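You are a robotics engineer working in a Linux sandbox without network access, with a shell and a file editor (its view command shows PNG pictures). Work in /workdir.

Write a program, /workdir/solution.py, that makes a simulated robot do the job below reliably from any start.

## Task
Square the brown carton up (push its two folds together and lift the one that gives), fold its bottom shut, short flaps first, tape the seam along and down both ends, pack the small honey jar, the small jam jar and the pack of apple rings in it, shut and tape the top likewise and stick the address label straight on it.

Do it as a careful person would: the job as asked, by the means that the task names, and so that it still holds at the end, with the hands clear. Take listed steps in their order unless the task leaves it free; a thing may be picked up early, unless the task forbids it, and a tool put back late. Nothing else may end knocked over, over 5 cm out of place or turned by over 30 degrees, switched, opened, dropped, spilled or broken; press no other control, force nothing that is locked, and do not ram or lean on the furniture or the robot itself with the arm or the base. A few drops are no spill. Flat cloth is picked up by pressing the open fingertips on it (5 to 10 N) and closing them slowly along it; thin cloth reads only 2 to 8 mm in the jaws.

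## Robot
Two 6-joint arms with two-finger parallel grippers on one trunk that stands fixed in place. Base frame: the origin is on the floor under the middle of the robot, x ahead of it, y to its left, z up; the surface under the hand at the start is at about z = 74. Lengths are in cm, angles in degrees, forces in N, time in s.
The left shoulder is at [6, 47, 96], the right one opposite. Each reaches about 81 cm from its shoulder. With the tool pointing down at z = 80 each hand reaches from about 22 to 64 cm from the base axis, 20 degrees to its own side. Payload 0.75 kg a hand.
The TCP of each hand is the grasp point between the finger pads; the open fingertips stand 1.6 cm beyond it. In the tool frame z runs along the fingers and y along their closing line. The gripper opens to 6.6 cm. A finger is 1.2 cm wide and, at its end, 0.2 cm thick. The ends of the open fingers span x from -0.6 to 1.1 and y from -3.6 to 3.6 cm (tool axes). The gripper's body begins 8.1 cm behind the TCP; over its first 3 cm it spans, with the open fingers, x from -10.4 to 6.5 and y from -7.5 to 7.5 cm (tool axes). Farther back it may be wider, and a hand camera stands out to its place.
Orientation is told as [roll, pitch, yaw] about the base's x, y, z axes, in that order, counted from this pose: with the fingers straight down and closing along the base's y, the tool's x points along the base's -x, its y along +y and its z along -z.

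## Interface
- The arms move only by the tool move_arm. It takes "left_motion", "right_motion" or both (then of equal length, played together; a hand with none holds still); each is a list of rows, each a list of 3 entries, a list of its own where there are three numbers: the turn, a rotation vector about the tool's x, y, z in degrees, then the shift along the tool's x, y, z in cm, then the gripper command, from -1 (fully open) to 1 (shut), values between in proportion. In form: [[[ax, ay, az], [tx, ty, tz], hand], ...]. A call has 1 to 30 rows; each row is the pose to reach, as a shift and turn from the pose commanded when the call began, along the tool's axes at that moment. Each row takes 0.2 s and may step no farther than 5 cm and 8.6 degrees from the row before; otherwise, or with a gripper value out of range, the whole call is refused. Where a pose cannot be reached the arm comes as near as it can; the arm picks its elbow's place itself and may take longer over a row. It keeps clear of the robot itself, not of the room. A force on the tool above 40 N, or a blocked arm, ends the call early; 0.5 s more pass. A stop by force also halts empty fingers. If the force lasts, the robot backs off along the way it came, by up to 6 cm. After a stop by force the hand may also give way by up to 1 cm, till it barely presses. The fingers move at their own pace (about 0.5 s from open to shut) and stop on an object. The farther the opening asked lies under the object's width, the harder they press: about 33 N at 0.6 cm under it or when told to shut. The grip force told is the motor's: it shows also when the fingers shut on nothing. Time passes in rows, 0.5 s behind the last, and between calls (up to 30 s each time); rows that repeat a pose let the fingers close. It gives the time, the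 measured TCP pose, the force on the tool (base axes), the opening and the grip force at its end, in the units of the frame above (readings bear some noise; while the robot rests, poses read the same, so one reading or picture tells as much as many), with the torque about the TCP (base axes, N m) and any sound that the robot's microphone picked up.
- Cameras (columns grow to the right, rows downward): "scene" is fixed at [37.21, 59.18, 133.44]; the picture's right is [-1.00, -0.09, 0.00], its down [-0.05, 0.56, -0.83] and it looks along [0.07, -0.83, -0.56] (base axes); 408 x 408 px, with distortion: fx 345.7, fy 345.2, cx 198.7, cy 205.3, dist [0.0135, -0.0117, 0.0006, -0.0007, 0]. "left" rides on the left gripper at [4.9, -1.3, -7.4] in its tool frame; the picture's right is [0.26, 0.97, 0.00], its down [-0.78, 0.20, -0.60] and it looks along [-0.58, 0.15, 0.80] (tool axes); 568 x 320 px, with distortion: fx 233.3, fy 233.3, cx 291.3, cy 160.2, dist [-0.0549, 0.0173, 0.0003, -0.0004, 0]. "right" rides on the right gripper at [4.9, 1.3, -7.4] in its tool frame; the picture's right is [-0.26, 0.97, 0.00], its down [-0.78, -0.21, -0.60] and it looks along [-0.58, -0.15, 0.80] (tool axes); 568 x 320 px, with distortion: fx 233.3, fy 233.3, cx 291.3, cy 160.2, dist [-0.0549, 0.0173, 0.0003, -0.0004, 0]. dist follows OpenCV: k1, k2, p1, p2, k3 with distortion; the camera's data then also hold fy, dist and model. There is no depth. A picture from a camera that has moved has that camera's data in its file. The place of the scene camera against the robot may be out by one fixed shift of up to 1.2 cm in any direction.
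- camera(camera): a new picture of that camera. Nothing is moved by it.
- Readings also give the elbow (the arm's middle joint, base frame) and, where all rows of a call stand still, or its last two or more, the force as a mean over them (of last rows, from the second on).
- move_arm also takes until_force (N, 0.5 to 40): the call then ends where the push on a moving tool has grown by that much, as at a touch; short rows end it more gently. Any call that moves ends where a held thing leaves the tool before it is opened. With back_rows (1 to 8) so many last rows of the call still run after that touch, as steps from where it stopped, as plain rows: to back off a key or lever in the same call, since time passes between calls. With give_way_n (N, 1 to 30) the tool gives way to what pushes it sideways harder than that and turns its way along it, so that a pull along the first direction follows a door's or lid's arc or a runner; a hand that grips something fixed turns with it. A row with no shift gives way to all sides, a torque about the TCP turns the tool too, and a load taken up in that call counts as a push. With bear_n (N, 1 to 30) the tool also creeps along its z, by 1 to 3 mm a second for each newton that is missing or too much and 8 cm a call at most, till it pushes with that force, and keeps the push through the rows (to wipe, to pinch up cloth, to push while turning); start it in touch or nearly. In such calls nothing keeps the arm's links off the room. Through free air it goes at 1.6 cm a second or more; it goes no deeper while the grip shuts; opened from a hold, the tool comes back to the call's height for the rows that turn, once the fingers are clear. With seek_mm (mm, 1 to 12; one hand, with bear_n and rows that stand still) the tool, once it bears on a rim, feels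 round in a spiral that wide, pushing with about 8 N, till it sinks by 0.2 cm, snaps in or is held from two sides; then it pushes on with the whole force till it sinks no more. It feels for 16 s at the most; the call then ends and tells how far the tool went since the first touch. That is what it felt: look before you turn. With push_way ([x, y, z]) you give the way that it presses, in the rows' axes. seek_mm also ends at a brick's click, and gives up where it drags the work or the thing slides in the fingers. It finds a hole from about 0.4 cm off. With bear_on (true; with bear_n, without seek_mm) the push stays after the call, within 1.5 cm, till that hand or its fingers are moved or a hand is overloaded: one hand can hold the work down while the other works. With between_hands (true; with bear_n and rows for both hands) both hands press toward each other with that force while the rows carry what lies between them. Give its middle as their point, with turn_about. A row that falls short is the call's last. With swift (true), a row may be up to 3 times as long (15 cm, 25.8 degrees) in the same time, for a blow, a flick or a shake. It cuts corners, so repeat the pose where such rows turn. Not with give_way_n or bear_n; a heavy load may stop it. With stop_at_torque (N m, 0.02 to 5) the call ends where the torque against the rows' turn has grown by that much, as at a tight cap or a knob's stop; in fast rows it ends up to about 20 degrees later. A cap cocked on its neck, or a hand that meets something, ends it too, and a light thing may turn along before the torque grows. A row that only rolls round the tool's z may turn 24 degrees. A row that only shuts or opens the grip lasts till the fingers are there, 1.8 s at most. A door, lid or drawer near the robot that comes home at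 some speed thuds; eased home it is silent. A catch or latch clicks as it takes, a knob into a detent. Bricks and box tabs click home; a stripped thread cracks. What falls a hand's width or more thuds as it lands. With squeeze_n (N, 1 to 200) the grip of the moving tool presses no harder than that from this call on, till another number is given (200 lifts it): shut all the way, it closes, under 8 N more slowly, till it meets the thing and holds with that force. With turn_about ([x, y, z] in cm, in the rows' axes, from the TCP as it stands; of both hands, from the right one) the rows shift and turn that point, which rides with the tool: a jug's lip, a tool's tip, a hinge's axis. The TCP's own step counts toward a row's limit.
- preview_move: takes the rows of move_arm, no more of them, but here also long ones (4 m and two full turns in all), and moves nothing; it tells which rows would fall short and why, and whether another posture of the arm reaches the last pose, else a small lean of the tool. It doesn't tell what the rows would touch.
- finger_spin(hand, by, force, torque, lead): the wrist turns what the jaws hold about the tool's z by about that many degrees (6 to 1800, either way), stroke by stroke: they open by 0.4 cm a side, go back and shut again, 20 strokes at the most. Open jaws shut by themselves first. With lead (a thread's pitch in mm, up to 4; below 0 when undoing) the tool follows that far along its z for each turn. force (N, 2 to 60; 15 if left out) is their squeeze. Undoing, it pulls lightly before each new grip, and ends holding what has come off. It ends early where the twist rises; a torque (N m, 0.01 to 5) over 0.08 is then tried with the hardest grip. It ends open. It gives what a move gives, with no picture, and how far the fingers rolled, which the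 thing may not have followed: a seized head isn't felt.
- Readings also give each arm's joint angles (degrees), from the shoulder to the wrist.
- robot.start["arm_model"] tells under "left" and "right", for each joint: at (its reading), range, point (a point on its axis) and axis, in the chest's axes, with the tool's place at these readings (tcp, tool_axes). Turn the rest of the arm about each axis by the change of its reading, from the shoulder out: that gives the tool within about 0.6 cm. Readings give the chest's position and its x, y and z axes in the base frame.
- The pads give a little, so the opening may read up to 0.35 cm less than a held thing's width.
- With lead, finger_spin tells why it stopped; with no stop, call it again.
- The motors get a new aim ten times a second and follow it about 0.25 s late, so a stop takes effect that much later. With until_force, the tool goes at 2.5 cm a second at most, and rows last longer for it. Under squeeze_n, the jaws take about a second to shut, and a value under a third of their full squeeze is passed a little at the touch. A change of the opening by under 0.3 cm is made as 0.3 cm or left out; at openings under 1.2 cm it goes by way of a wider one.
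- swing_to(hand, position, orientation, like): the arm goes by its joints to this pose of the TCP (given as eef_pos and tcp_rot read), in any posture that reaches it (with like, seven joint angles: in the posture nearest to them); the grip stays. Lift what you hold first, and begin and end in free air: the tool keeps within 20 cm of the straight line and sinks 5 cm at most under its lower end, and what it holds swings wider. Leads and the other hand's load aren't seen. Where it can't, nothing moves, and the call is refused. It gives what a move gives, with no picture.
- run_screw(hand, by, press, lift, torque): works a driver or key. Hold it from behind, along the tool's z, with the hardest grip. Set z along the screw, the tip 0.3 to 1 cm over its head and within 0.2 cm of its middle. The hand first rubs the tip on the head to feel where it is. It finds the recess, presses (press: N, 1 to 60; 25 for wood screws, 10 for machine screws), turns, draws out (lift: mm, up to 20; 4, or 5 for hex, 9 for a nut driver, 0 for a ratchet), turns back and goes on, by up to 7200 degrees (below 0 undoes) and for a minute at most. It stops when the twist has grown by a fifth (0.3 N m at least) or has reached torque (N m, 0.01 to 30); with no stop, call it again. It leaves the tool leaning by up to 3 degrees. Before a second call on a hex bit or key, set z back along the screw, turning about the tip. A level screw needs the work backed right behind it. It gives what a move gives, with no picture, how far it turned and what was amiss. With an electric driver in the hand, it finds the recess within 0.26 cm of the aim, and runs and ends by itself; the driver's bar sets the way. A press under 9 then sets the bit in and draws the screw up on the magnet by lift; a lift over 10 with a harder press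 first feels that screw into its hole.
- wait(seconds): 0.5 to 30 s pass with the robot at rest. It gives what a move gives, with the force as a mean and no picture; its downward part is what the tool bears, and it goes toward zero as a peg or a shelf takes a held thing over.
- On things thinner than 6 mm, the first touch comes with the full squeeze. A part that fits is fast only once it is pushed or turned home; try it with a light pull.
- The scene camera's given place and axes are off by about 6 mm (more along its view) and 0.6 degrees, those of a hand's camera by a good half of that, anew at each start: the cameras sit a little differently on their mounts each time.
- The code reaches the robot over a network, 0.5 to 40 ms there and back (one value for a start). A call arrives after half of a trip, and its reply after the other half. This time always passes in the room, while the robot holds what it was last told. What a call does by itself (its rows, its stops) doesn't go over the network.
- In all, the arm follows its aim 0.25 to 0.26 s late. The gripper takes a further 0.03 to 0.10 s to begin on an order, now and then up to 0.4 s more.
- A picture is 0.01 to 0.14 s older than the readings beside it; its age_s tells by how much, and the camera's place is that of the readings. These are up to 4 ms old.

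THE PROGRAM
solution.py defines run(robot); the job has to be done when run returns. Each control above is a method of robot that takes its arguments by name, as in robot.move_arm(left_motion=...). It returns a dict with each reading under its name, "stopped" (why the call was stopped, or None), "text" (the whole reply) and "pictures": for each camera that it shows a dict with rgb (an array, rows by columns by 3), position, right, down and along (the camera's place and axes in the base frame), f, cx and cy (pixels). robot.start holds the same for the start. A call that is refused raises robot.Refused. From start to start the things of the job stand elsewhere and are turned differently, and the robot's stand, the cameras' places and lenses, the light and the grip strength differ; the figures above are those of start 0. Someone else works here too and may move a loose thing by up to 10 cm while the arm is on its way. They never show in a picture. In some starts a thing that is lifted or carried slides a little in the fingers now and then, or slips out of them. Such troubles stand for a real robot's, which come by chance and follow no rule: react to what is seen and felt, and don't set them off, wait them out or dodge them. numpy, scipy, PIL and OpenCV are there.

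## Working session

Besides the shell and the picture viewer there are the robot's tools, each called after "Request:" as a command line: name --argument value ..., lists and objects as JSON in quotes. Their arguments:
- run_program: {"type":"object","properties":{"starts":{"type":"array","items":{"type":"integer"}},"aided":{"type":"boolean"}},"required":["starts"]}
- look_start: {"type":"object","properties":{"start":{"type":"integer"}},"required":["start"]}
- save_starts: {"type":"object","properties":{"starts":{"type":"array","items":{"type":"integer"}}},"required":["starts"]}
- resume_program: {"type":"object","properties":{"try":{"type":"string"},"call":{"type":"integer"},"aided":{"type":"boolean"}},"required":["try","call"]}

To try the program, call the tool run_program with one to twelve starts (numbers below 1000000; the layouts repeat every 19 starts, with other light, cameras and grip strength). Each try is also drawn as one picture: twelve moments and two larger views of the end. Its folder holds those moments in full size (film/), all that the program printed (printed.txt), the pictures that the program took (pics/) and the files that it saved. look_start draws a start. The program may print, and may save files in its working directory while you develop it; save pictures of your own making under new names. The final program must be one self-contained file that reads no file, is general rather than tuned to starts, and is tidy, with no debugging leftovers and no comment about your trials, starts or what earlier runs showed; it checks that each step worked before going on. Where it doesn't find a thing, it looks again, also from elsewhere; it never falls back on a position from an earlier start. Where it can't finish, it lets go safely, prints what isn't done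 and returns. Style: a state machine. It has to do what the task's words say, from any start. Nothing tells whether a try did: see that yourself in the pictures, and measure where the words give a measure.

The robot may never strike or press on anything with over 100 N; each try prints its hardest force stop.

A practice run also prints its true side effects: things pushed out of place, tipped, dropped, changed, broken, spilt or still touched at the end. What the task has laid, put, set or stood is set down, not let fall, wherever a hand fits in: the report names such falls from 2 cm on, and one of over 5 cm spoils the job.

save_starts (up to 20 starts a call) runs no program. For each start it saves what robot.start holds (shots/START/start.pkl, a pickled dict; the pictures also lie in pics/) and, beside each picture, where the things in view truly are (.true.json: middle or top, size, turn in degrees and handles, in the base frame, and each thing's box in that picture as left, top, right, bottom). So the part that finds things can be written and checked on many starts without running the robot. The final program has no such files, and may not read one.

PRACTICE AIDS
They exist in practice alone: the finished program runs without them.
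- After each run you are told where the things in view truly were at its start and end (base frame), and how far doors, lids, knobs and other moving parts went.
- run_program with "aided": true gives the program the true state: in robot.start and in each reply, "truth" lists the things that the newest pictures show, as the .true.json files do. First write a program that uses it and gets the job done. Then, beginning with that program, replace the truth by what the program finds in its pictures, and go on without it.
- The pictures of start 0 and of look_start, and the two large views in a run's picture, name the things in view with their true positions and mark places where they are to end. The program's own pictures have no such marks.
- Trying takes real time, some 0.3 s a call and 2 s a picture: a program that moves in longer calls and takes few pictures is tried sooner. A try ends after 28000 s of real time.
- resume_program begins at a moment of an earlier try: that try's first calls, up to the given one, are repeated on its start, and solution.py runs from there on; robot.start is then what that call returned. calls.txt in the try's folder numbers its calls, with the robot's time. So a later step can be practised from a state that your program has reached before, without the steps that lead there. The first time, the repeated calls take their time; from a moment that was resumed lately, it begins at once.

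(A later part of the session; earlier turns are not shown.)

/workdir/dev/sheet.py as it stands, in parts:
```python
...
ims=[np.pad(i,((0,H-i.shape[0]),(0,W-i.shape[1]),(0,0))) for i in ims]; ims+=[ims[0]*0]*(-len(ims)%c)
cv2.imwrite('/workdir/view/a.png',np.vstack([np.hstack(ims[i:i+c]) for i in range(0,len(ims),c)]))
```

```bash
cd /workdir; ls runs/083_start307 | head -20; ls runs/083_start307/pics | wc -l; ls runs/083_start307/pics | head -12; head -30 runs/083_start307/calls.txt; cat runs/083_start307/printed.txt; cat dev/src/d_things.py
```

```text
calls.txt
film
film.png
pics
printed.txt
solution.py
666
000_left.json
000_left.png
000_right.json
000_right.png
000_scene.json
000_scene.png
001_scene.json
001_scene.png
006_scene.json
006_scene.png
008_left.json
008_left.png
1 0.0 s camera
2 2.2 s swing_to
3 3.6 s swing_to
4 5.1 s swing_to
5 5.1 s camera
6 6.1 s wait
7 6.1 s camera
8 7.1 s wait
9 7.1 s camera
10 10.8 s swing_to
11 11.8 s wait
12 11.8 s camera
13 13.1 s swing_to
14 14.3 s swing_to
15 15.3 s wait
16 15.3 s camera
17 17.5 s swing_to
18 18.5 s wait
19 18.5 s camera
20 20.1 s swing_to
21 21.1 s wait
22 21.1 s camera
23 23.1 s swing_to
24 24.1 s wait
25 24.1 s camera
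26 25.9 s swing_to
27 26.9 s wait
28 26.9 s camera
29 28.9 s swing_to
30 29.9 s wait
take_stock: not found: pack of apple rings
take_stock: not found: pack of apple rings
take_stock: not found: pack of apple rings
take_stock: not found: pack of apple rings
take_stock: not found: pack of apple rings
take_stock: not found: pack of apple rings
take_stock: not found: pack of apple rings
take_stock: not found: pack of apple rings
The label lies 0 degrees off the seam's direction.
# ---------------------------------------------------------------- the things

CARD = 0.35
FLAP = 7.15
HINGE = (4.8, 4.42)  # height of the long and of the short flaps' creases over the middle of the walls


def carton_parts():
    parts = []
    for i in range(4):
        half = (10.0, 7.0)[i % 2]
        parts.append(block((-half, half), (-HINGE[i % 2], HINGE[i % 2]), (-CARD, 0), "card", 0.8))
        parts += [block((-half + (0.05, 0.39)[i % 2], half - (0.05, 0.39)[i % 2]), (0, FLAP), (-CARD / 2, CARD / 2), "card", 0.8)] * 2
    return parts


CARTON = carton_parts()


def carton_places(M, corner, upper, lower):
    """Poses of the walls and flaps. M lies in the middle of the tube with y along it, corner is the
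    angle between the walls, upper and lower are the angles of the flaps toward +y and -y."""
    c, s = cos(corner), sin(corner)
    places = []
    walls = [((-7 * c, 0, -7 * s), 0), ((10, 0, 0), corner), ((7 * c, 0, 7 * s), 180), ((-10, 0, 0), 180 + corner)]
    for i, (middle, turn) in enumerate(walls):
        wall = M @ pose(middle, ry(-turn))
        places += [wall, wall @ pose((0, HINGE[i % 2], -CARD / 2), rx(upper[i])),
                   wall @ pose((0, -HINGE[i % 2], -CARD / 2), rz(180) @ rx(lower[i]))]
    return places


def lying_carton(place):
    """The carton on its front wall, from x, y and yaw of its middle when flat, and the angle of its corners."""
    corner = place[3] if len(place) > 3 else 2
    M = planar(*place[:3]) @ pose((7 * cos(corner) - 7, 0, CARD + 7 * sin(corner)))
    return carton_places(M, corner, [0] * 4, [0] * 4)


RIM_ON_FLAPS, RIM_ON_BOTTOM = TABLE + 16.75, TABLE + 9.9
FAR_LONG, FAR_SHORT, NEAR_LONG, NEAR_SHORT = 5, 6, 7, 8  # the upper flaps at +w, +u, -w and -u
LONGS, SHORTS = [FAR_LONG, NEAR_LONG], [FAR_SHORT, NEAR_SHORT]


def on_bottom(place):
    return len(place) > 4 and place[3] < RIM_ON_BOTTOM + 3


def standing_carton(place):
    """The upright carton, from x, y, yaw and height of its rim, its corners' angle and its upper flaps' angles."""
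    M = planar(*place[:4]) @ pose((0, 0, -HINGE[0]), rx(90))
    return carton_places(M, place[4], place[5:], [90 * on_bottom(place)] * 4)


def carton_model(place):
    return standing_carton(place) if len(place) > 4 else lying_carton(place)


def carton_points(places):
    return np.vstack([apply(M, part.points[::3]) for part, M in zip(CARTON, places)])


def carton_solid(places):
    """A block around the whole carton."""
    points = apply(inverse(places[0]), carton_points(places))
    return places[0] @ pose((points.min(0) + points.max(0)) / 2), np.ptp(points, axis=0) / 2, 0


class Thing:
    """A rigid thing on the table. Its place is x, y, yaw and the height of its foot."""

    def __init__(self, name, parts, solids, yaws, zone, quality, foot=TABLE, lie=np.eye(4)):
        self.name, self.parts, self.shapes, self.yaws, self.zone, self.foot = name, parts, solids, yaws, zone, foot
        self.quality = quality  # that a find must have to be believed
        self.lie = lie  # how it is turned over

    def model(self, place):
        return [planar(*np.r_[place, self.foot][:4]) @ self.lie] * len(self.parts)

    def solids(self, place):
        return [(self.model(place)[0] @ pose(middle), vec(*half), radius) for middle, half, radius in self.shapes]


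LEFT_ZONE, RIGHT_ZONE, WHOLE_TABLE = ((25, 66), (-10, 32)), ((33, 64), (-60, -28)), ((22, 74), (-78, 42))
JAR_SOLID = [((0, 0, 2.4), (0, 0, 2.4), 2.5), ((0, 0, 3.4), (1.8, 1.8, 3.4), 0)]

GUN = Thing("tape gun",
            [drum(3.4, 0.85, 5.4, (0.5, 5.3), "orange"), drum(3.4, 0.85, 3.7, (0.5, 5.45), "red"),
             block((-15.35, -2.6), (-2.77, -0.67), (1.4, 4.4), "red")],
            [((3.4, 0.85, 2.9), (2.2, 5.4, 2.9), 0), ((3.4, 0.85, 2.9), (5.4, 2.2, 2.9), 0), ((3.4, 0.85, 2.9), (4.2, 4.2, 2.9), 0),
             ((11.2, -3.6, 2.9), (4.2, 2.7, 2.9), 0), ((-9.3, -1.72, 2.2), (6.1, 1.2, 2.2), 0)],
            range(-50, 51, 10), RIGHT_ZONE, 100)
GUN_PLATE = Prism([(-3.9, -3.5), (14.2, -5.8), (14.6, -4.9), (6.7, 2.1), (-3.9, 2.1)], 0, 0.4, "hidden")
FALLEN_GUNS = GUN_ON_PLATE, GUN_ON_ROLL, GUN_ON_EDGE = [
    Thing(GUN.name, GUN.parts + [GUN_PLATE], GUN.shapes, range(-180, 180, 20), WHOLE_TABLE, 70, lie=pose(height * Z, R) @ pose(-2.9 * Z))
    for height, R in ((2.9, np.eye(3)), (2.7, ry(-3.7) @ rx(180)), (5.6, ry(-23.5) @ rx(-90)))]
HONEY = Thing("honey jar", [drum(0, 0, 2.35, (5.5, 6.8), "yellow"), drum(0, 0, 2.45, (0, 5.2), "hidden")],
              JAR_SOLID, [0], LEFT_ZONE, 20, TABLE + 0.8)
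JAM = Thing("jam jar", [drum(0, 0, 2.38, (5.5, 6.8), "pale"), drum(0, 0, 2.4, (4.1, 5.2), "red"), drum(0, 0, 2.45, (0, 4.1), "hidden")],
            JAR_SOLID, [0], LEFT_ZONE, 20, TABLE + 0.8)
PACK = Thing("pack of apple rings", [block((-3.95, 3.95), (-2.25, 2.25), (0, 7), "cream", 0.4)]
             + [block(ends, (-2.24, 2.24), (0, 6.99), "green", 0.4) for ends in ((-4, -3.9), (3.9, 4))],
             [((0, 0, 3.5), (4, 2.25, 3.5), 0)], range(-90, 90, 15), LEFT_ZONE, 35, TABLE + 0.8)
BOARD = Thing("board", [block((-5, 5), (-10, 10), (0, 0.8), "blue"), block((-2.5, 2.5), (-9.6, 9.6), (0.8, 7.6), "hidden")],
              [((0, 0, 0.4), (5, 10, 0.4), 0)], range(-90, 90, 10), LEFT_ZONE, 45)
FEEDER = Thing("label feeder", [block((-3.2, 3.2), (-4.8, 4.8), (7.45, 7.5), "paper", 0.4), block((-6, 6), (-1.6, 9.4), (0, 7.2), "slate")],
               [((0, 3.5, 3.75), (6, 5.9, 3.75), 0), ((0, 0, 7.4), (3.2, 4.8, 0.2), 0)], range(-140, -39, 10), LEFT_ZONE, 25)
LABEL = [block((-4.8, 4.8), (-3.2, 3.2), (0, 0.05), "paper", 0.4)]
GOODS = (HONEY, JAM, PACK)
THINGS = (GUN, FEEDER, BOARD) + GOODS
```

```bash
cd /workdir && cat dev/src/c_vision.py; cat dev/vlib.py
```

```text
# ---------------------------------------------------------------- vision

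def ramp(value, zero, one):
    return np.clip((value - zero) / (one - zero), 0, 1)


def camera_pose(data):
    left, _, right = np.linalg.svd(np.column_stack([data["right"], data["down"], data["along"]]))
    return pose(data["position"], left @ right)


class Picture:
    """An undistorted picture, with a map for each of the colours that the things have."""

    def __init__(self, eye, data, white=None):
        self.eye = eye
        self.K = np.array([[data["f"], 0, data["cx"]], [0, data.get("fy", data["f"]), data["cy"]], [0, 0, 1]])
        rgb = np.asarray(data["rgb"], np.float32)
        self.size = rgb.shape[1::-1]
        lens = np.asarray(data.get("dist", np.zeros(5)), float)
        u, v = cv2.initUndistortRectifyMap(self.K, lens, None, self.K, self.size, cv2.CV_32FC1)
        self.rgb = cv2.GaussianBlur(cv2.remap(rgb, u, v, cv2.INTER_LINEAR, borderMode=cv2.BORDER_REPLICATE), (0, 0), 0.7)
        self.told = self.pose = camera_pose(data)
        self.reading = None
        self.white = self.table_colour(white)
        self.maps = self.colour_maps()

    def table_colour(self, known):
        """The pale table gives the white balance; without enough of it in view only the exposure is renewed."""
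        pixels, seen = self.project(grid(np.arange(30, 62), np.arange(-50, 40), [TABLE]))
        found = self.sample(self.rgb, pixels[seen][None])[0] if seen.any() else np.zeros((0, 3))
        if known is None:
            found = found[found.max(1) < 252]
            return np.median(found[found.min(1) >= 0.85 * np.percentile(found.min(1), 85)], axis=0)
        tint = known / known.mean()
        found = found / tint
        pale = found.mean(1)[(np.ptp(found, axis=1) < 0.12 * found.mean(1)) & (found.mean(1) > 70)]
        return tint * (np.percentile(pale, 65) if len(pale) > 40 else np.percentile(self.rgb, 95))

    def colour_maps(self):
        light = np.log(self.rgb / self.white + 0.02)
        red, yellow = light[..., 0] - light[..., 1], light[..., 1] - light[..., 2]
        level = np.exp(light).max(2)
        vivid = np.hypot(red, yellow)
        hue = np.degrees(np.arctan2(yellow, red))
        lit = ramp(level, 0.10, 0.18)
        dark = np.maximum(1 - lit, ramp(level, 0.50, 0.40) * ramp(vivid, 0.24, 0.16))
        warm = lit * ramp(hue, 20, 32) * ramp(hue, 82, 72)
        maps = {
            "dark": dark,
            "slate": ramp(level, 0.68, 0.55) * np.maximum(dark, ramp(yellow, 0.08, 0.0) * ramp(vivid, 0.4, 0.3)),
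            "card": warm * ramp(vivid, 0.17, 0.32),
            "orange": warm * ramp(vivid, 0.40, 0.60),
            "red": lit * ramp(red, 0.30, 0.50) * ramp(hue, 30, 18),
            "yellow": lit * ramp(yellow, 0.45, 0.70) * ramp(hue, 62, 70) * ramp(hue, 100, 92),
            "green": lit * ramp(red, -0.08, -0.20) * ramp(yellow, 0.10, 0.30),
            "blue": lit * ramp(red, -0.10, -0.25) * ramp(yellow, -0.10, -0.22),
            "cream": ramp(level, 0.45, 0.6) * ramp(yellow, 0.08, 0.15) * ramp(yellow, 0.5, 0.4) * ramp(red, 0.10, 0.05),
            "pale": ramp(level, 0.40, 0.55) * ramp(vivid, 0.28, 0.16),
        }
        maps["paper"] = maps["pale"]
        return {name: (values * 255).astype(np.uint8) for name, values in maps.items()}

    def share(self, colour, pixels):
        """How much the picture has of a colour at some pixels, from 0 to 1."""
        return self.sample(self.maps[colour], pixels) / 255

    def project(self, points, camera=None):
        """Pixels of the points, and which of them lie in the picture."""
        local = apply(inverse(self.pose if camera is None else camera), points)
        pixels = local[..., :2] / np.maximum(local[..., 2:], 0.1) * self.K[[0, 1], [0, 1]] + self.K[:2, 2]
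        return pixels, (local[..., 2] > 1) & (pixels > 3).all(-1) & (pixels < vec(*self.size) - 4).all(-1)

    def rays(self, pixels):
        flat = (pixels - self.K[:2, 2]) / self.K[[0, 1], [0, 1]]
        return np.column_stack([flat, np.ones(len(flat))]) @ self.pose[:3, :3].T

    @staticmethod
    def sample(image, pixels):
        pixels = np.clip(pixels, -9, 9999).astype(np.float32)
        return cv2.remap(image, pixels[..., 0], pixels[..., 1], cv2.INTER_LINEAR, borderMode=cv2.BORDER_REPLICATE)


class Prism:
    """A convex part of a thing: an outline drawn out along z, with sample points on its edges."""

    def __init__(self, outline, low, high, colour, spacing=0.6):
        self.colour = colour
        outline = np.asarray(outline, float)
        lower, upper = [np.column_stack([outline, np.full(len(outline), z)]) for z in (low, high)]
        sides = np.cross(np.roll(lower, -1, 0) - lower, Z)
        self.normals = np.vstack([sides / np.linalg.norm(sides, axis=1)[:, None], Z, -Z])
        self.offsets = np.r_[(self.normals[:-2] * lower).sum(1), high, -low]
        points, tangents = [], []
        for a, b in zip(np.vstack([lower, upper, lower]), np.vstack([np.roll(lower, -1, 0), np.roll(upper, -1, 0), upper])):
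            count = round(np.linalg.norm(b - a) / spacing + 0.1 * (len(outline) > 4))
            if count > 1 or len(outline) > 4:
                count = max(count, 1)
                points += [a + (b - a) * (i + 0.5) / count for i in range(count)]
                tangents += [unit(b - a)] * count
        self.points, self.tangents = np.array(points), np.array(tangents)

    def depth(self, place, origin, rays):
        """How far along each ray the part begins; infinite where the ray misses it."""
        normals = self.normals @ place[:3, :3].T
        room = self.offsets + normals @ (place[:3, 3] - origin)
        slope = rays @ normals.T
        with np.errstate(divide="ignore", invalid="ignore"):
            reach = room / slope
        enter = np.where(slope < 0, reach, 0).max(1)
        leave = np.where(slope > 0, reach, np.inf).min(1)
        return np.where(enter < leave, enter, np.inf)


def block(xs, ys, zs, colour, spacing=0.6):
    return Prism([(xs[0], ys[0]), (xs[1], ys[0]), (xs[1], ys[1]), (xs[0], ys[1])], *zs, colour, spacing)


def drum(x, y, radius, zs, colour):
    return Prism([(x + radius * cos(a), y + radius * sin(a)) for a in range(0, 360, 12)], *zs, colour)


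def outline_points(picture, parts, places):
    """The edge samples at which this picture should show one colour of the thing ending.

    Returns for each its part, its place on that part, its pixel, the outward normal and the pixels per cm there.
    """
    owner = np.concatenate([np.full(len(part.points), i) for i, part in enumerate(parts)])
    local = np.vstack([part.points for part in parts])
    world = np.vstack([apply(M, part.points) for part, M in zip(parts, places)])
    along = np.vstack([part.tangents @ M[:3, :3].T for part, M in zip(parts, places)])
    pixels, seen = picture.project(world)
    way = picture.project(world + 0.05 * along)[0] - pixels
    length = np.linalg.norm(way, axis=1)
    own = apply(inverse(picture.pose), world)[:, 2]
    seen &= length > 0.2 * 0.05 * picture.K[0, 0] / np.maximum(own, 1)
    owner, local, pixels, own = owner[seen], local[seen], pixels[seen], own[seen]
    normal = (way[seen] / length[seen, None]) @ vec([0, 1], [-1, 0])
    colours = np.array([part.colour for part in parts] + [""])

    def front(offset):
        rays = picture.rays(pixels + offset)
        depths = np.array([part.depth(M, picture.pose[:3, 3], rays) for part, M in zip(parts, places)])
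        return np.where(np.isfinite(depths.min(0)), depths.argmin(0), -1), depths.min(0)

    (a, depth_a), (b, depth_b) = front(-0.3 * normal), front(0.3 * normal)
    flip = (b == owner) & (a != owner)
    normal[flip] *= -1
    inner, outer = np.where(flip, b, a), np.where(flip, a, b)
    keep = (inner == owner) & (colours[outer] != colours[inner]) & (np.minimum(depth_a, depth_b) > own - 1.2)
    keep &= (colours[owner] != "hidden") & (colours[outer] != "hidden")
    return owner[keep], local[keep], pixels[keep], normal[keep], picture.K[0, 0] / own[keep]


def match_edges(picture, colour, pixels, normals, reach):
    """Along each normal: where the colour ends, how clearly it does, and whether that spot is open to view."""
    steps = np.arange(-reach - 4, reach + 4.1, 0.5)
    lines = pixels[:, None] + normals[:, None] * steps[:, None]
    rgb = np.log(picture.sample(picture.rgb, lines) + 20)
    change = np.zeros(lines.shape[:2])
    change[:, 1:-1] = np.linalg.norm(rgb[:, 2:] - rgb[:, :-2], axis=2)
    dark = picture.share("dark", lines)
    outside = (lines < 1).any(2) | (lines > vec(*picture.size) - 2).any(2)

    def side(values, way):
        return np.mean([np.roll(values, -way * k, 1) for k in (3, 4, 5, 6)], axis=0)

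    own = picture.share(colour, lines)
    score = (side(own, -1) - side(own, 1)) * (0.7 + 0.3 * np.minimum(change / 0.08, 1))
    if colour in ("pale", "paper", "cream"):
        light = np.maximum(picture.share("pale", lines), own)
        score = np.maximum(score, side(light, -1) * np.minimum(change / 0.08, 0.8))
    blocked = outside * 1.0 if colour in ("paper", "slate") else np.maximum(dark, outside)
    free = 1 - np.maximum(side(blocked, 1), side(blocked, -1))
    score = score * free * (abs(steps) <= reach)
    best = (score * (1 - 0.3 * (steps / reach) ** 2)).argmax(1)
    rows = np.arange(len(best))[:, None]
    near = np.clip(best[:, None] + np.arange(-3, 4), 0, len(steps) - 1)
    weight = np.maximum(change[rows, near] - 0.6 * change[rows, near].max(1, keepdims=True), 1e-9)
    offset = (weight * steps[near]).sum(1) / weight.sum(1)
    return offset, np.minimum(score[rows[:, 0], best], 1), free[:, len(steps) // 2] > 0.7


def find_edges(picture, parts, places, reach):
    owner, local, pixels, normals, scale = outline_points(picture, parts, places)
    offset, clarity, open_view = np.zeros(len(owner)), np.zeros(len(owner)), np.zeros(len(owner), bool)
    for colour in {parts[i].colour for i in owner}:
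        chosen = np.array([parts[i].colour == colour for i in owner])
        offset[chosen], clarity[chosen], open_view[chosen] = match_edges(picture, colour, pixels[chosen], normals[chosen], reach)
    return dict(owner=owner, local=local, normals=normals, target=pixels + normals * offset[:, None],
                offset=offset, clarity=clarity, open_view=open_view, found=(clarity > 0.3) & (abs(offset) < np.maximum(2, 0.2 * scale)))


def fit(parts, model, start, spread, pictures, cameras=None, reaches=(14, 9, 6, 4, 3, 3)):
    """Bring a model's outline onto the pictures.

    model(x) gives the parts' poses and cameras(x) those of the pictures; start and spread are the prior
    for x. Returns x, its uncertainty and, for each picture, how many of the outline's samples were found
    and how many were open to view.
    """
    x, prior = np.array(start, float), np.diag(1 / np.square(spread))
    cameras = cameras or (lambda x: [picture.pose for picture in pictures])

    def misses(x, edges):
        places, out = np.array(model(x)), []
        for picture, camera, e in zip(pictures, cameras(x), edges):
            M = places[e["owner"]]
            world = np.einsum("nij,nj->ni", M[:, :3, :3], e["local"]) + M[:, :3, 3]
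            out.append(((picture.project(world, camera)[0] - e["target"]) * e["normals"]).sum(1))
        return np.concatenate(out)

    def look(reach):
        for picture, camera in zip(pictures, cameras(x)):
            picture.pose = camera
        return [find_edges(picture, parts, model(x), reach) for picture in pictures]

    for reach in reaches:
        edges = look(reach)
        trust = ramp(np.concatenate([e["clarity"] for e in edges]), 0.25, 0.6)
        miss = misses(x, edges)
        slopes = np.column_stack([(misses(x + 0.01 * d, edges) - miss) / 0.01 for d in np.eye(len(x))])
        step = np.zeros(len(x))
        for scale in np.maximum(vec(1, 0.6, 0.35, 0.25) * reach, 0.8):
            weight = trust / (1 + ((miss + slopes @ step) / scale) ** 2) ** 2 / max(2.0, reach / 2) ** 2
            information = slopes.T @ (slopes * weight[:, None]) + prior
            step = -np.linalg.solve(information, slopes.T @ (weight * miss) + prior @ (x - start))
        x += step
    support = [(e["found"].sum(), e["open_view"].sum()) for e in look(reaches[-1])]
    return x, np.sqrt(np.diag(np.linalg.inv(information))), np.array(support)


def likeness(picture, parts, places, shifts):
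    """How well the picture's colours suit a thing, from -1 to 1, for each of some small shifts of it."""
    corners = np.vstack([apply(M, part.points) for part, M in zip(parts, places)])
    pixels, seen = picture.project(corners)
    own = apply(inverse(picture.pose), corners)[:, 2]
    if seen.mean() < 0.2 or own.min() < 3:
        return np.zeros(len(shifts))
    low, high = pixels.min(0), pixels.max(0)
    columns, rows = np.linspace(low - (high - low) * 0.12, high + (high - low) * 0.12, 22).T
    rays = picture.rays(grid(columns, rows, [0])[:, :2])
    depths = np.array([part.depth(M, picture.pose[:3, 3], rays) for part, M in zip(parts, places)])
    hit = np.isfinite(depths.min(0))
    colours = np.where(hit, np.array([part.colour for part in parts])[depths.argmin(0)], "")
    points = picture.pose[:3, 3] + rays * np.where(hit, depths.min(0), own.mean())[:, None]
    pixels, seen = picture.project(points + shifts[:, None])
    dark, scores, weights = picture.share("dark", pixels), [], []
    for colour in set(colours) - {"", "hidden"}:
        inside = colours == colour
        ring = (cv2.dilate(inside.reshape(22, 22).astype(np.uint8), np.ones((5, 5))).ravel() > 0) & ~hit
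        value = picture.share(colour, pixels) * seen
        against = np.maximum(1 - value - dark, 0) * seen
        scores.append((value - 0.3 * against)[:, inside].mean(1) - (value[:, ring].mean(1) if ring.any() else 0))
        weights.append(np.sqrt(inside.sum()))
    return np.average(scores, axis=0, weights=weights) if scores else np.zeros(len(shifts))


def search(parts, model, zone, yaws, pictures, count=3):
    """The few unlike places (x, y, yaw) in a zone of the table at which the pictures best show a thing."""
    shifts = grid(np.arange(-4.5, 5, 1.5), np.arange(-4.5, 5, 1.5), [0])
    tiles = grid(*(np.arange(low + 5, high + 4, 10.5) for low, high in zone), yaws)
    scores = [sum(likeness(picture, parts, model(tile), shifts) for picture in pictures) for tile in tiles]
    scores, places, found = np.ravel(scores), (tiles[:, None] + shifts).reshape(-1, 3), []
    while len(found) < count and scores.max() > -99:
        found.append(places[scores.argmax()])
        scores[(np.linalg.norm(places[:, :2] - found[-1][:2], axis=1) < 4) & (abs(wrap(places[:, 2] - found[-1][2])) < 25)] = -99
    return found


class Eyes:
    """Takes pictures, and knows what the joints' readings and the cameras' told places are off by."""

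    JOINTS, BASE, MOUNT = (0.8, 0.7, 0.7, 3, 1.8, 3), (0.8, 0.8, 0.3, 0.4, 0.4, 0.01), (0.3, 0.3, 0.8, 0.4, 0.4, 0.4)
    SPREAD = vec(JOINTS, BASE, MOUNT, JOINTS, BASE, MOUNT, (1.2, 1.2, 1.8, 0.9, 0.9, 0.9))

    def __init__(self, rig):
        self.rig, self.arms = rig, rig.arms
        self.errors = np.zeros(self.SPREAD.shape)
        self.white = {}
        self.chance = np.random.default_rng(0)
        self.mount = {hand: inverse(rig.arms[hand].told) @ camera_pose(rig.robot.start["pictures"][hand]) for hand in HANDS}

    def take(self, eye):
        if eye in self.arms:
            self.rig.wait(0.5)
        picture = Picture(eye, self.rig.robot.camera(camera=eye)["pictures"][eye], self.white.get(eye))
        self.white.setdefault(eye, picture.white)
        if eye in self.arms:
            picture.reading = self.arms[eye].refined(picture.told @ inverse(self.mount[eye]), self.arms[eye].reading)
            picture.mount = inverse(self.arms[eye].as_told(picture.reading)) @ picture.told
        picture.pose = self.camera(picture, self.errors)
        return picture

    def camera(self, picture, errors):
        if picture.eye == "scene":
            return picture.told @ twist(errors[6])
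        arm = self.arms[picture.eye]
        joints, base, mount = errors[3 * HANDS.index(picture.eye):][:3]
        return arm.chain(picture.reading + joints, pose(arm.shoulder) @ twist(base))[0] @ picture.mount @ twist(mount)

    def calibrate(self, parts, model, place, pictures):
        """Find the errors from pictures of one thing. Returns its place and the pictures' support."""
        x, _, support = fit(parts, lambda x: model(x[:3]), np.r_[place, 0 * self.SPREAD.ravel()], np.r_[3, 3, 5, self.SPREAD.ravel()],
                            pictures, lambda x: [self.camera(picture, x[3:].reshape(-1, 6)) for picture in pictures],
                            (30, 24, 18, 12, 8, 5, 4, 3, 3))
        self.errors = x[3:].reshape(-1, 6)
        for i, arm in enumerate(self.arms.values()):
            arm.offset, arm.base = self.errors[3 * i], pose(arm.shoulder) @ twist(self.errors[3 * i + 1])
            arm.goal = arm.tool
        return x[:3], support

    def viewpoint(self, hand, target, offset, roll):
        """The tool pose whose camera sees the target above the fingertips, from the target plus the offset."""
        camera = pose(target + offset, aim(-offset, rz(roll) @ X) @ rx(-18))
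        return camera @ inverse(self.mount[hand])




import sys,glob,pickle,json,os,time,warnings; warnings.simplefilter('ignore')
sys.path.insert(0,'/workdir/dev')
import build as _b; _s=_b.source(); open('/tmp/src.py','w').write(_s); exec(compile(_s,'/tmp/src.py','exec'))
np.set_printoptions(precision=2,suppress=True,linewidth=170)
import lib as L
def loadlog(r): return pickle.load(open(glob.glob('/workdir/runs/%s*/log.pkl'%r)[0],'rb'))
def alltruth(log):
    d={}
    for e in log:
        for t in e['reply'].get('truth',[]): d[t['name']]=t
    return d
class TB:
    def __init__(s,tr): s.truth=list(tr.values()) if isinstance(tr,dict) else tr
def draw(p,parts,places,s=2,reach=3):
    im=cv2.resize(np.clip(255*(p.rgb[...,::-1]/255)**.8,0,255).astype('uint8'),None,fx=s,fy=s,interpolation=cv2.INTER_CUBIC)
    e=find_edges(p,parts,places,reach)
    for t,n,o,c,v in zip(e['target'],e['normals'],e['offset'],e['clarity'],e['open_view']):
        q=(t-n*o+.5)*s-.5; cv2.circle(im,(int(round(q[0])),int(round(q[1]))),1,(0,255,0) if c>.3 and abs(o)<2 else (0,0,255) if v else (255,128,0),-1)
    return im
def sheet(ims,c,name='a'):
    H=max(i.shape[0] for i in ims); W=max(i.shape[1] for i in ims)
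    ims=[np.pad(i,((0,H-i.shape[0]),(0,W-i.shape[1]),(0,0))) for i in ims]; ims+=[ims[0]*0]*(-len(ims)%c)
    cv2.imwrite('/workdir/view/%s.png'%name,np.vstack([np.hstack(ims[i:i+c]) for i in range(0,len(ims),c)]))
PAL=dict(dark=(60,60,60),card=(40,90,150),orange=(0,140,255),red=(0,0,255),yellow=(0,255,255),green=(0,200,0),blue=(255,80,0),cream=(170,255,200),pale=(255,255,255),slate=(110,110,110))
def classes(p):
    im=np.full(p.rgb.shape,(128,0,128),float)
    for n in('pale','slate','dark','card','cream','orange','red','yellow','green','blue'):
        a=p.maps[n][...,None]; im=im*(1-a)+a*np.array(PAL[n])
    return im.astype('uint8')
class Replay:
    """feeds logged pictures (old Bot logs) through Eyes"""
    def __init__(s,st):
        s.start=pickle.load(open('/workdir/shots/%d/start.pkl'%st,'rb')); s.arms={h:Arm(h,s.start) for h in HANDS}; s.robot=s; s.eyes=Eyes(s)
    def camera(s,camera): return s.e['reply']
    def wait(s,t): pass
    def pic(s,e):
        s.e=e
        for a in s.arms.values(): a.read(e['last'])
        return s.eyes.take(e['cam'])
TRUE={'tape gun':'red tape gun','honey jar':'small honey jar','jam jar':'small jam jar','pack of apple rings':'pack of apple rings','board':'farm goods board','label feeder':'address label'}
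def true_place(th,tr):
    t=tr.get(TRUE[th.name])
    return None if t is None else vec(*t['centre'][:2],t['yaw'],74 if th is FEEDER else t['foot_top_z'][0])
def load053(st):
    log=loadlog('053_start%d'%st); tr=alltruth(log); B,th=L.box_truth(TB(tr)); true=vec(B[0,3],B[1,3],heading(B[:3,0]))
    R=Replay(st); P=[R.pic(e) for i,e in enumerate(log) if e['kind']=='pic' and (e.get('tag')=='all' or log[i-1]['kind']=='wait')]
    y,sup=R.eyes.calibrate(CARTON,lying_carton,true,P)
    return R,P,tr,y,true
def snaps(run,state): return [pickle.load(open(f,'rb')) for f in sorted(glob.glob('/workdir/runs/%s*/snap_*_%s.pkl'%(run,state)))]
class Log:
    """Log('054_start0'): job as at the given snapshot, and the logged pictures through its eyes"""
    Refused=KeyError
    def __init__(s,run,state='*',k=-1):
        s.log=loadlog(run+'/' if False else run) if '/' in run else pickle.load(open('/workdir/runs/%s/log.pkl'%run,'rb'))
        f=sorted(glob.glob('/workdir/runs/%s/snap_*_%s.pkl'%(run,state)))[k]; s.snap=snap=pickle.load(open(f,'rb')); s.start=snap['start']
        s.dir='/workdir/runs/%s/'%run; s.job=job=Job(s); restore(job,snap); job.rig.wait=lambda t:None
        s.tr=snap['seen']
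    def camera(s,camera):
        r=s.e['reply']
        return dict(r,pictures={camera:dict(r['pictures'][camera],rgb=cv2.imread(s.dir+s.e['file'])[...,::-1])}) if 'file' in s.e else r
    def pic(s,e):
        if not isinstance(e,dict): e=[x for x in s.log if x['n']==e][0]
        s.e=e
        for a in s.job.arms.values(): a.read(e['last'])
        p=s.job.eyes.take(e['cam']); p.n=e['n']; p.truth=e['reply'].get('truth'); p.who=e['who']; return p
    def pics(s,state=None,a=0,b=99999): return [s.pic(e) for e in s.log if e['kind']=='pic' and (state is None or e['state']==state) and a<=e['n']<=b]
exec(open('/workdir/dev/report.py').read())
```

```bash
cd /workdir && for s in 301 303 307; do echo == $s; ls runs/083_start$s/pics/*.png | xargs -n1 basename | sed 's/.png//' | awk -F_ '{printf "%s%s ", $1, substr($2,1,1)}' | fold -w 200; echo; done | cut -c1-200 | head -40; cat runs/083_start307/pics/012_left.json runs/083_start307/pics/013_*.json 2>/dev/null | head -30
```

```text
== 301
000l 000r 000s 001s 005s 007l 009r 014l 018l 022l 025l 029l 032l 036l 039l 046r 049r 054r 059r 063r 068r 073r 078r 080s 081s 086r 090r 095r 100r 104s 108l 113l 118l 121l 125s 129l 134l 138l 143l 147s 
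150l 156l 160l 165l 169s 173l 177l 183l 187l 191s 193l 195r 197s 199r 208s 210l 212r 215s 217l 221s 223l 225s 227l 229s 231l 234s 236l 238r 240s 242l 246s 248l 251s 253l 255r 260s 267s 269s 274s 287s 
289l 291r 296s 298l 312s 314l 316r 320s 322l 334s 336l 338r 341s 343l 355s 357l 359r 363s 365l 380s 382l 384r 387s 389l 400s 402l 404r 407s 409r 413s 415r 417s 419r 428s 430r 462s 464l 466r 469l 473r 
475s 477l 479r 482s 497s 499l 501r 504s 506l 515s 517l 519r 523s 525l 536s 538l 540r 545s 547r 552s 554l 562s 564l 566r 571s 573r 579s 581l 589s 591l 593r 597s 599l 610s 612l 614r 619s 621r 626s 628l 
636s 638l 640r 644s 646l 656s 658l 660r 663s 665l 675s 677l 679r 682s 684l 698s 700l 702r 705s 707l 717s 719l 721r 724s 726r 730s 732r 734s 736r 745s 747r 776s 778l 780r 783l 787r 789s 791l 793r 794s 
797l 800l 804l 808l 819s 821r 842s 844l 846r 
== 303
000l 000r 000s 001s 006s 008l 010r 014l 018l 022l 025l 029l 032l 036l 040l 048r 052r 056r 060r 065r 070r 075r 079r 083s 084s 089r 095r 1008s 1010l 1012r 1015s 1017r 101r 1021s 1023r 1026s 1028r 1036s 
1038r 1069s 1071l 1073r 1077l 1083r 1086s 1088l 1090r 1091s 1095l 1099l 109r 1103l 1106l 1118s 1120r 1141s 1143l 1145r 114s 119l 123l 128l 131l 135s 139l 144l 148l 153l 156s 158l 160r 163s 165l 169s 1
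71l 175s 177l 179r 183s 191s 194s 199s 209s 211l 213r 217s 219l 234s 236l 238r 241s 243l 254s 256l 258r 259s 263l 267l 271l 276l 279s 283l 287l 291l 295l 298s 300l 302r 303s 306l 310l 314l 317l 321s 3
25l 329l 333l 337l 340s 344l 348l 352l 356l 360s 363l 366l 370l 373l 376s 379l 382l 386l 390l 393s 396l 400l 404l 408l 411s 413l 415r 416s 419l 422l 426l 430l 432s 435l 439l 442l 445l 447s 450l 454l 4
58l 462l 465s 469l 473l 477l 480l 482s 485l 489l 493l 497l 500s 503l 507l 511l 515l 517s 520l 523l 527l 530l 532s 535l 539l 543l 547l 550s 553l 557l 561l 565l 567s 569l 571r 574s 576l 586s 588l 590r 5
91s 595l 599l 603l 607l 610s 612l 614r 617s 619l 633s 635l 637r 638s 641l 645l 648l 652l 655s 657l 659r 662s 664l 674s 676l 678r 681s 683r 687s 689r 692s 694r 702s 704r 736s 738l 740r 743l 747r 749s 7
51l 753r 756s 771s 773l 775r 778s 780l 789s 791l 793r 797s 799l 809s 811l 813r 818s 820r 825s 827l 835s 837l 839r 843s 845l 856s 858l 860r 865s 867r 872s 874l 882s 884l 886r 889s 891l 902s 904l 906r 9
11s 913r 918s 920l 928s 930l 932r 935s 937l 947s 949l 951r 954s 956l 966s 968l 970r 973s 975l 989s 991l 993r 996s 998l 
== 307
000l 000r 000s 001s 006s 008l 010r 014l 018l 022l 025l 029l 032l 036l 039l 047r 051r 056r 061r 066r 069r 074r 077r 081s 082s 087r 093r 099r 1000l 1010s 1012l 1014r 1019s 1021r 1026s 1028l 1036s 1038l 
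1040r 1043s 1045l 1057s 1059l 1061r 1066s 1068r 1073s 1075l 107r 1083s 1085l 1087r 1090s 1092l 1102s 1104l 1106r 1109s 1111l 1121s 1123l 1125r 1128s 112s 1130l 1144s 1146l 1148r 1151s 1153l 1163s 1165
l 1167r 116l 1170s 1172r 1176s 1178r 1180s 1182r 1191s 1193r 121l 1223s 1225l 1227r 1230l 1235r 1238s 1240l 1242r 1243s 1246l 1250l 1254l 1258l 125l 1272s 1274r 1295s 1297l 1299r 129l 133s 137l 142l 1
46l 151l 154s 158l 162l 168l 172l 175s 179l 183l 189l 194l 198s 200l 202r 205s 207l 211s 213l 217s 219l 221r 223s 225r 233s 235l 237r 240s 242l 246s 248l 252s 254l 256r 261s 268s 271s 276s 286s 288l 2
90r 295s 297l 310s 312l 314r 317s 319l 330s 332l 334r 337s 339l 349s 351l 353r 354s 357l 361l 364l 368l 371s 374l 378l 382l 386l 389s 392l 396l 400l 404l 406s 409l 413l 416l 420l 423s 426l 430l 434l 4
37l 440s 443l 447l 451l 455l 457s 461l 465l 469l 473l 476s 480l 483l 486l 490l 493s 499l 504l 508l 512l 516s 520l 523l 527l 530l 533s 537l 540l 544l 548l 551s 555l 559l 563l 567l 570s 573l 577l 581l 5
85l 588s 592l 596l 601l 605l 607s 611l 615l 619l 623l 626s 629l 633l 637l 641l 644s 648l 652l 656l 660l 663s 667l 671l 675l 679l 682s 685l 689l 692l 695l 697s 701l 704l 708l 712l 715s 718l 722l 726l 7
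30l 733s 736l 740l 743l 747l 750s 754l 758l 762l 766l 769s 773l 777l 780l 783l 786s 788l 790r 793s 795l 810s 812l 814r 817s 819l 829s 831l 833r 836s 838r 842s 844r 846s 848r 857s 859r 889s 891l 893r 8
97l 902r 904s 906l 908r 911s 926s 928l 930r 933s 935l 944s 946l 948r 952s 954l 965s 967l 969r 974s 976r 981s 983l 991s 993l 995r 998s 
```

```bash
cd /workdir && cat > dev/picsheet.py <<'EOF'
"""picsheet.py RUN_startS cols scale n1 n2 ... : contact sheet from the pics/ folder -> view/a.png"""
import sys,glob,cv2,numpy as np
run,c,s=sys.argv[1],int(sys.argv[2]),float(sys.argv[3]); ims=[]
for n in sys.argv[4:]:
    r=run
    if ':' in n: r,n=n.split(':'); r=run.split('_')[0]+'_start'+r
    f=sorted(glob.glob('/workdir/runs/%s/pics/%03d_*.png'%(r,int(n))))[0]
    im=cv2.resize(cv2.imread(f),None,fx=s,fy=s,interpolation=cv2.INTER_AREA if s<1 else cv2.INTER_CUBIC); cv2.putText(im,r[9:]+':'+n,(3,14),0,.5,(0,0,255),1); ims.append(im)
H=max(i.shape[0] for i in ims); W=max(i.shape[1] for i in ims)
ims=[np.pad(i,((0,H-i.shape[0]),(0,W-i.shape[1]),(0,0))) for i in ims]; ims+=[ims[0]*0]*(-len(ims)%c)
cv2.imwrite('/workdir/view/a.png',np.vstack([np.hstack(ims[i:i+c]) for i in range(0,len(ims),c)]))
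EOF
python3 dev/picsheet.py 083_start307 3 0.8 116 121 125 357 361 364 301:108 301:113 301:118 303:263 303:267 303:271; cat runs/083_start307/pics/116_left.json
```

```text
{"position": [26.08, 10.55, 103.39], "right": [-0.7924, 0.3207, -0.5188], "down": [0.0787, 0.8972, 0.4345], "along": [0.6049, 0.3035, -0.7362], "f": 233.3, "cx": 291.3, "cy": 160.2, "fy": 233.3, "dist": [-0.0549, 0.0173, 0.0003, -0.0004, 0], "model": "radial", "age_s": 0.054}
```

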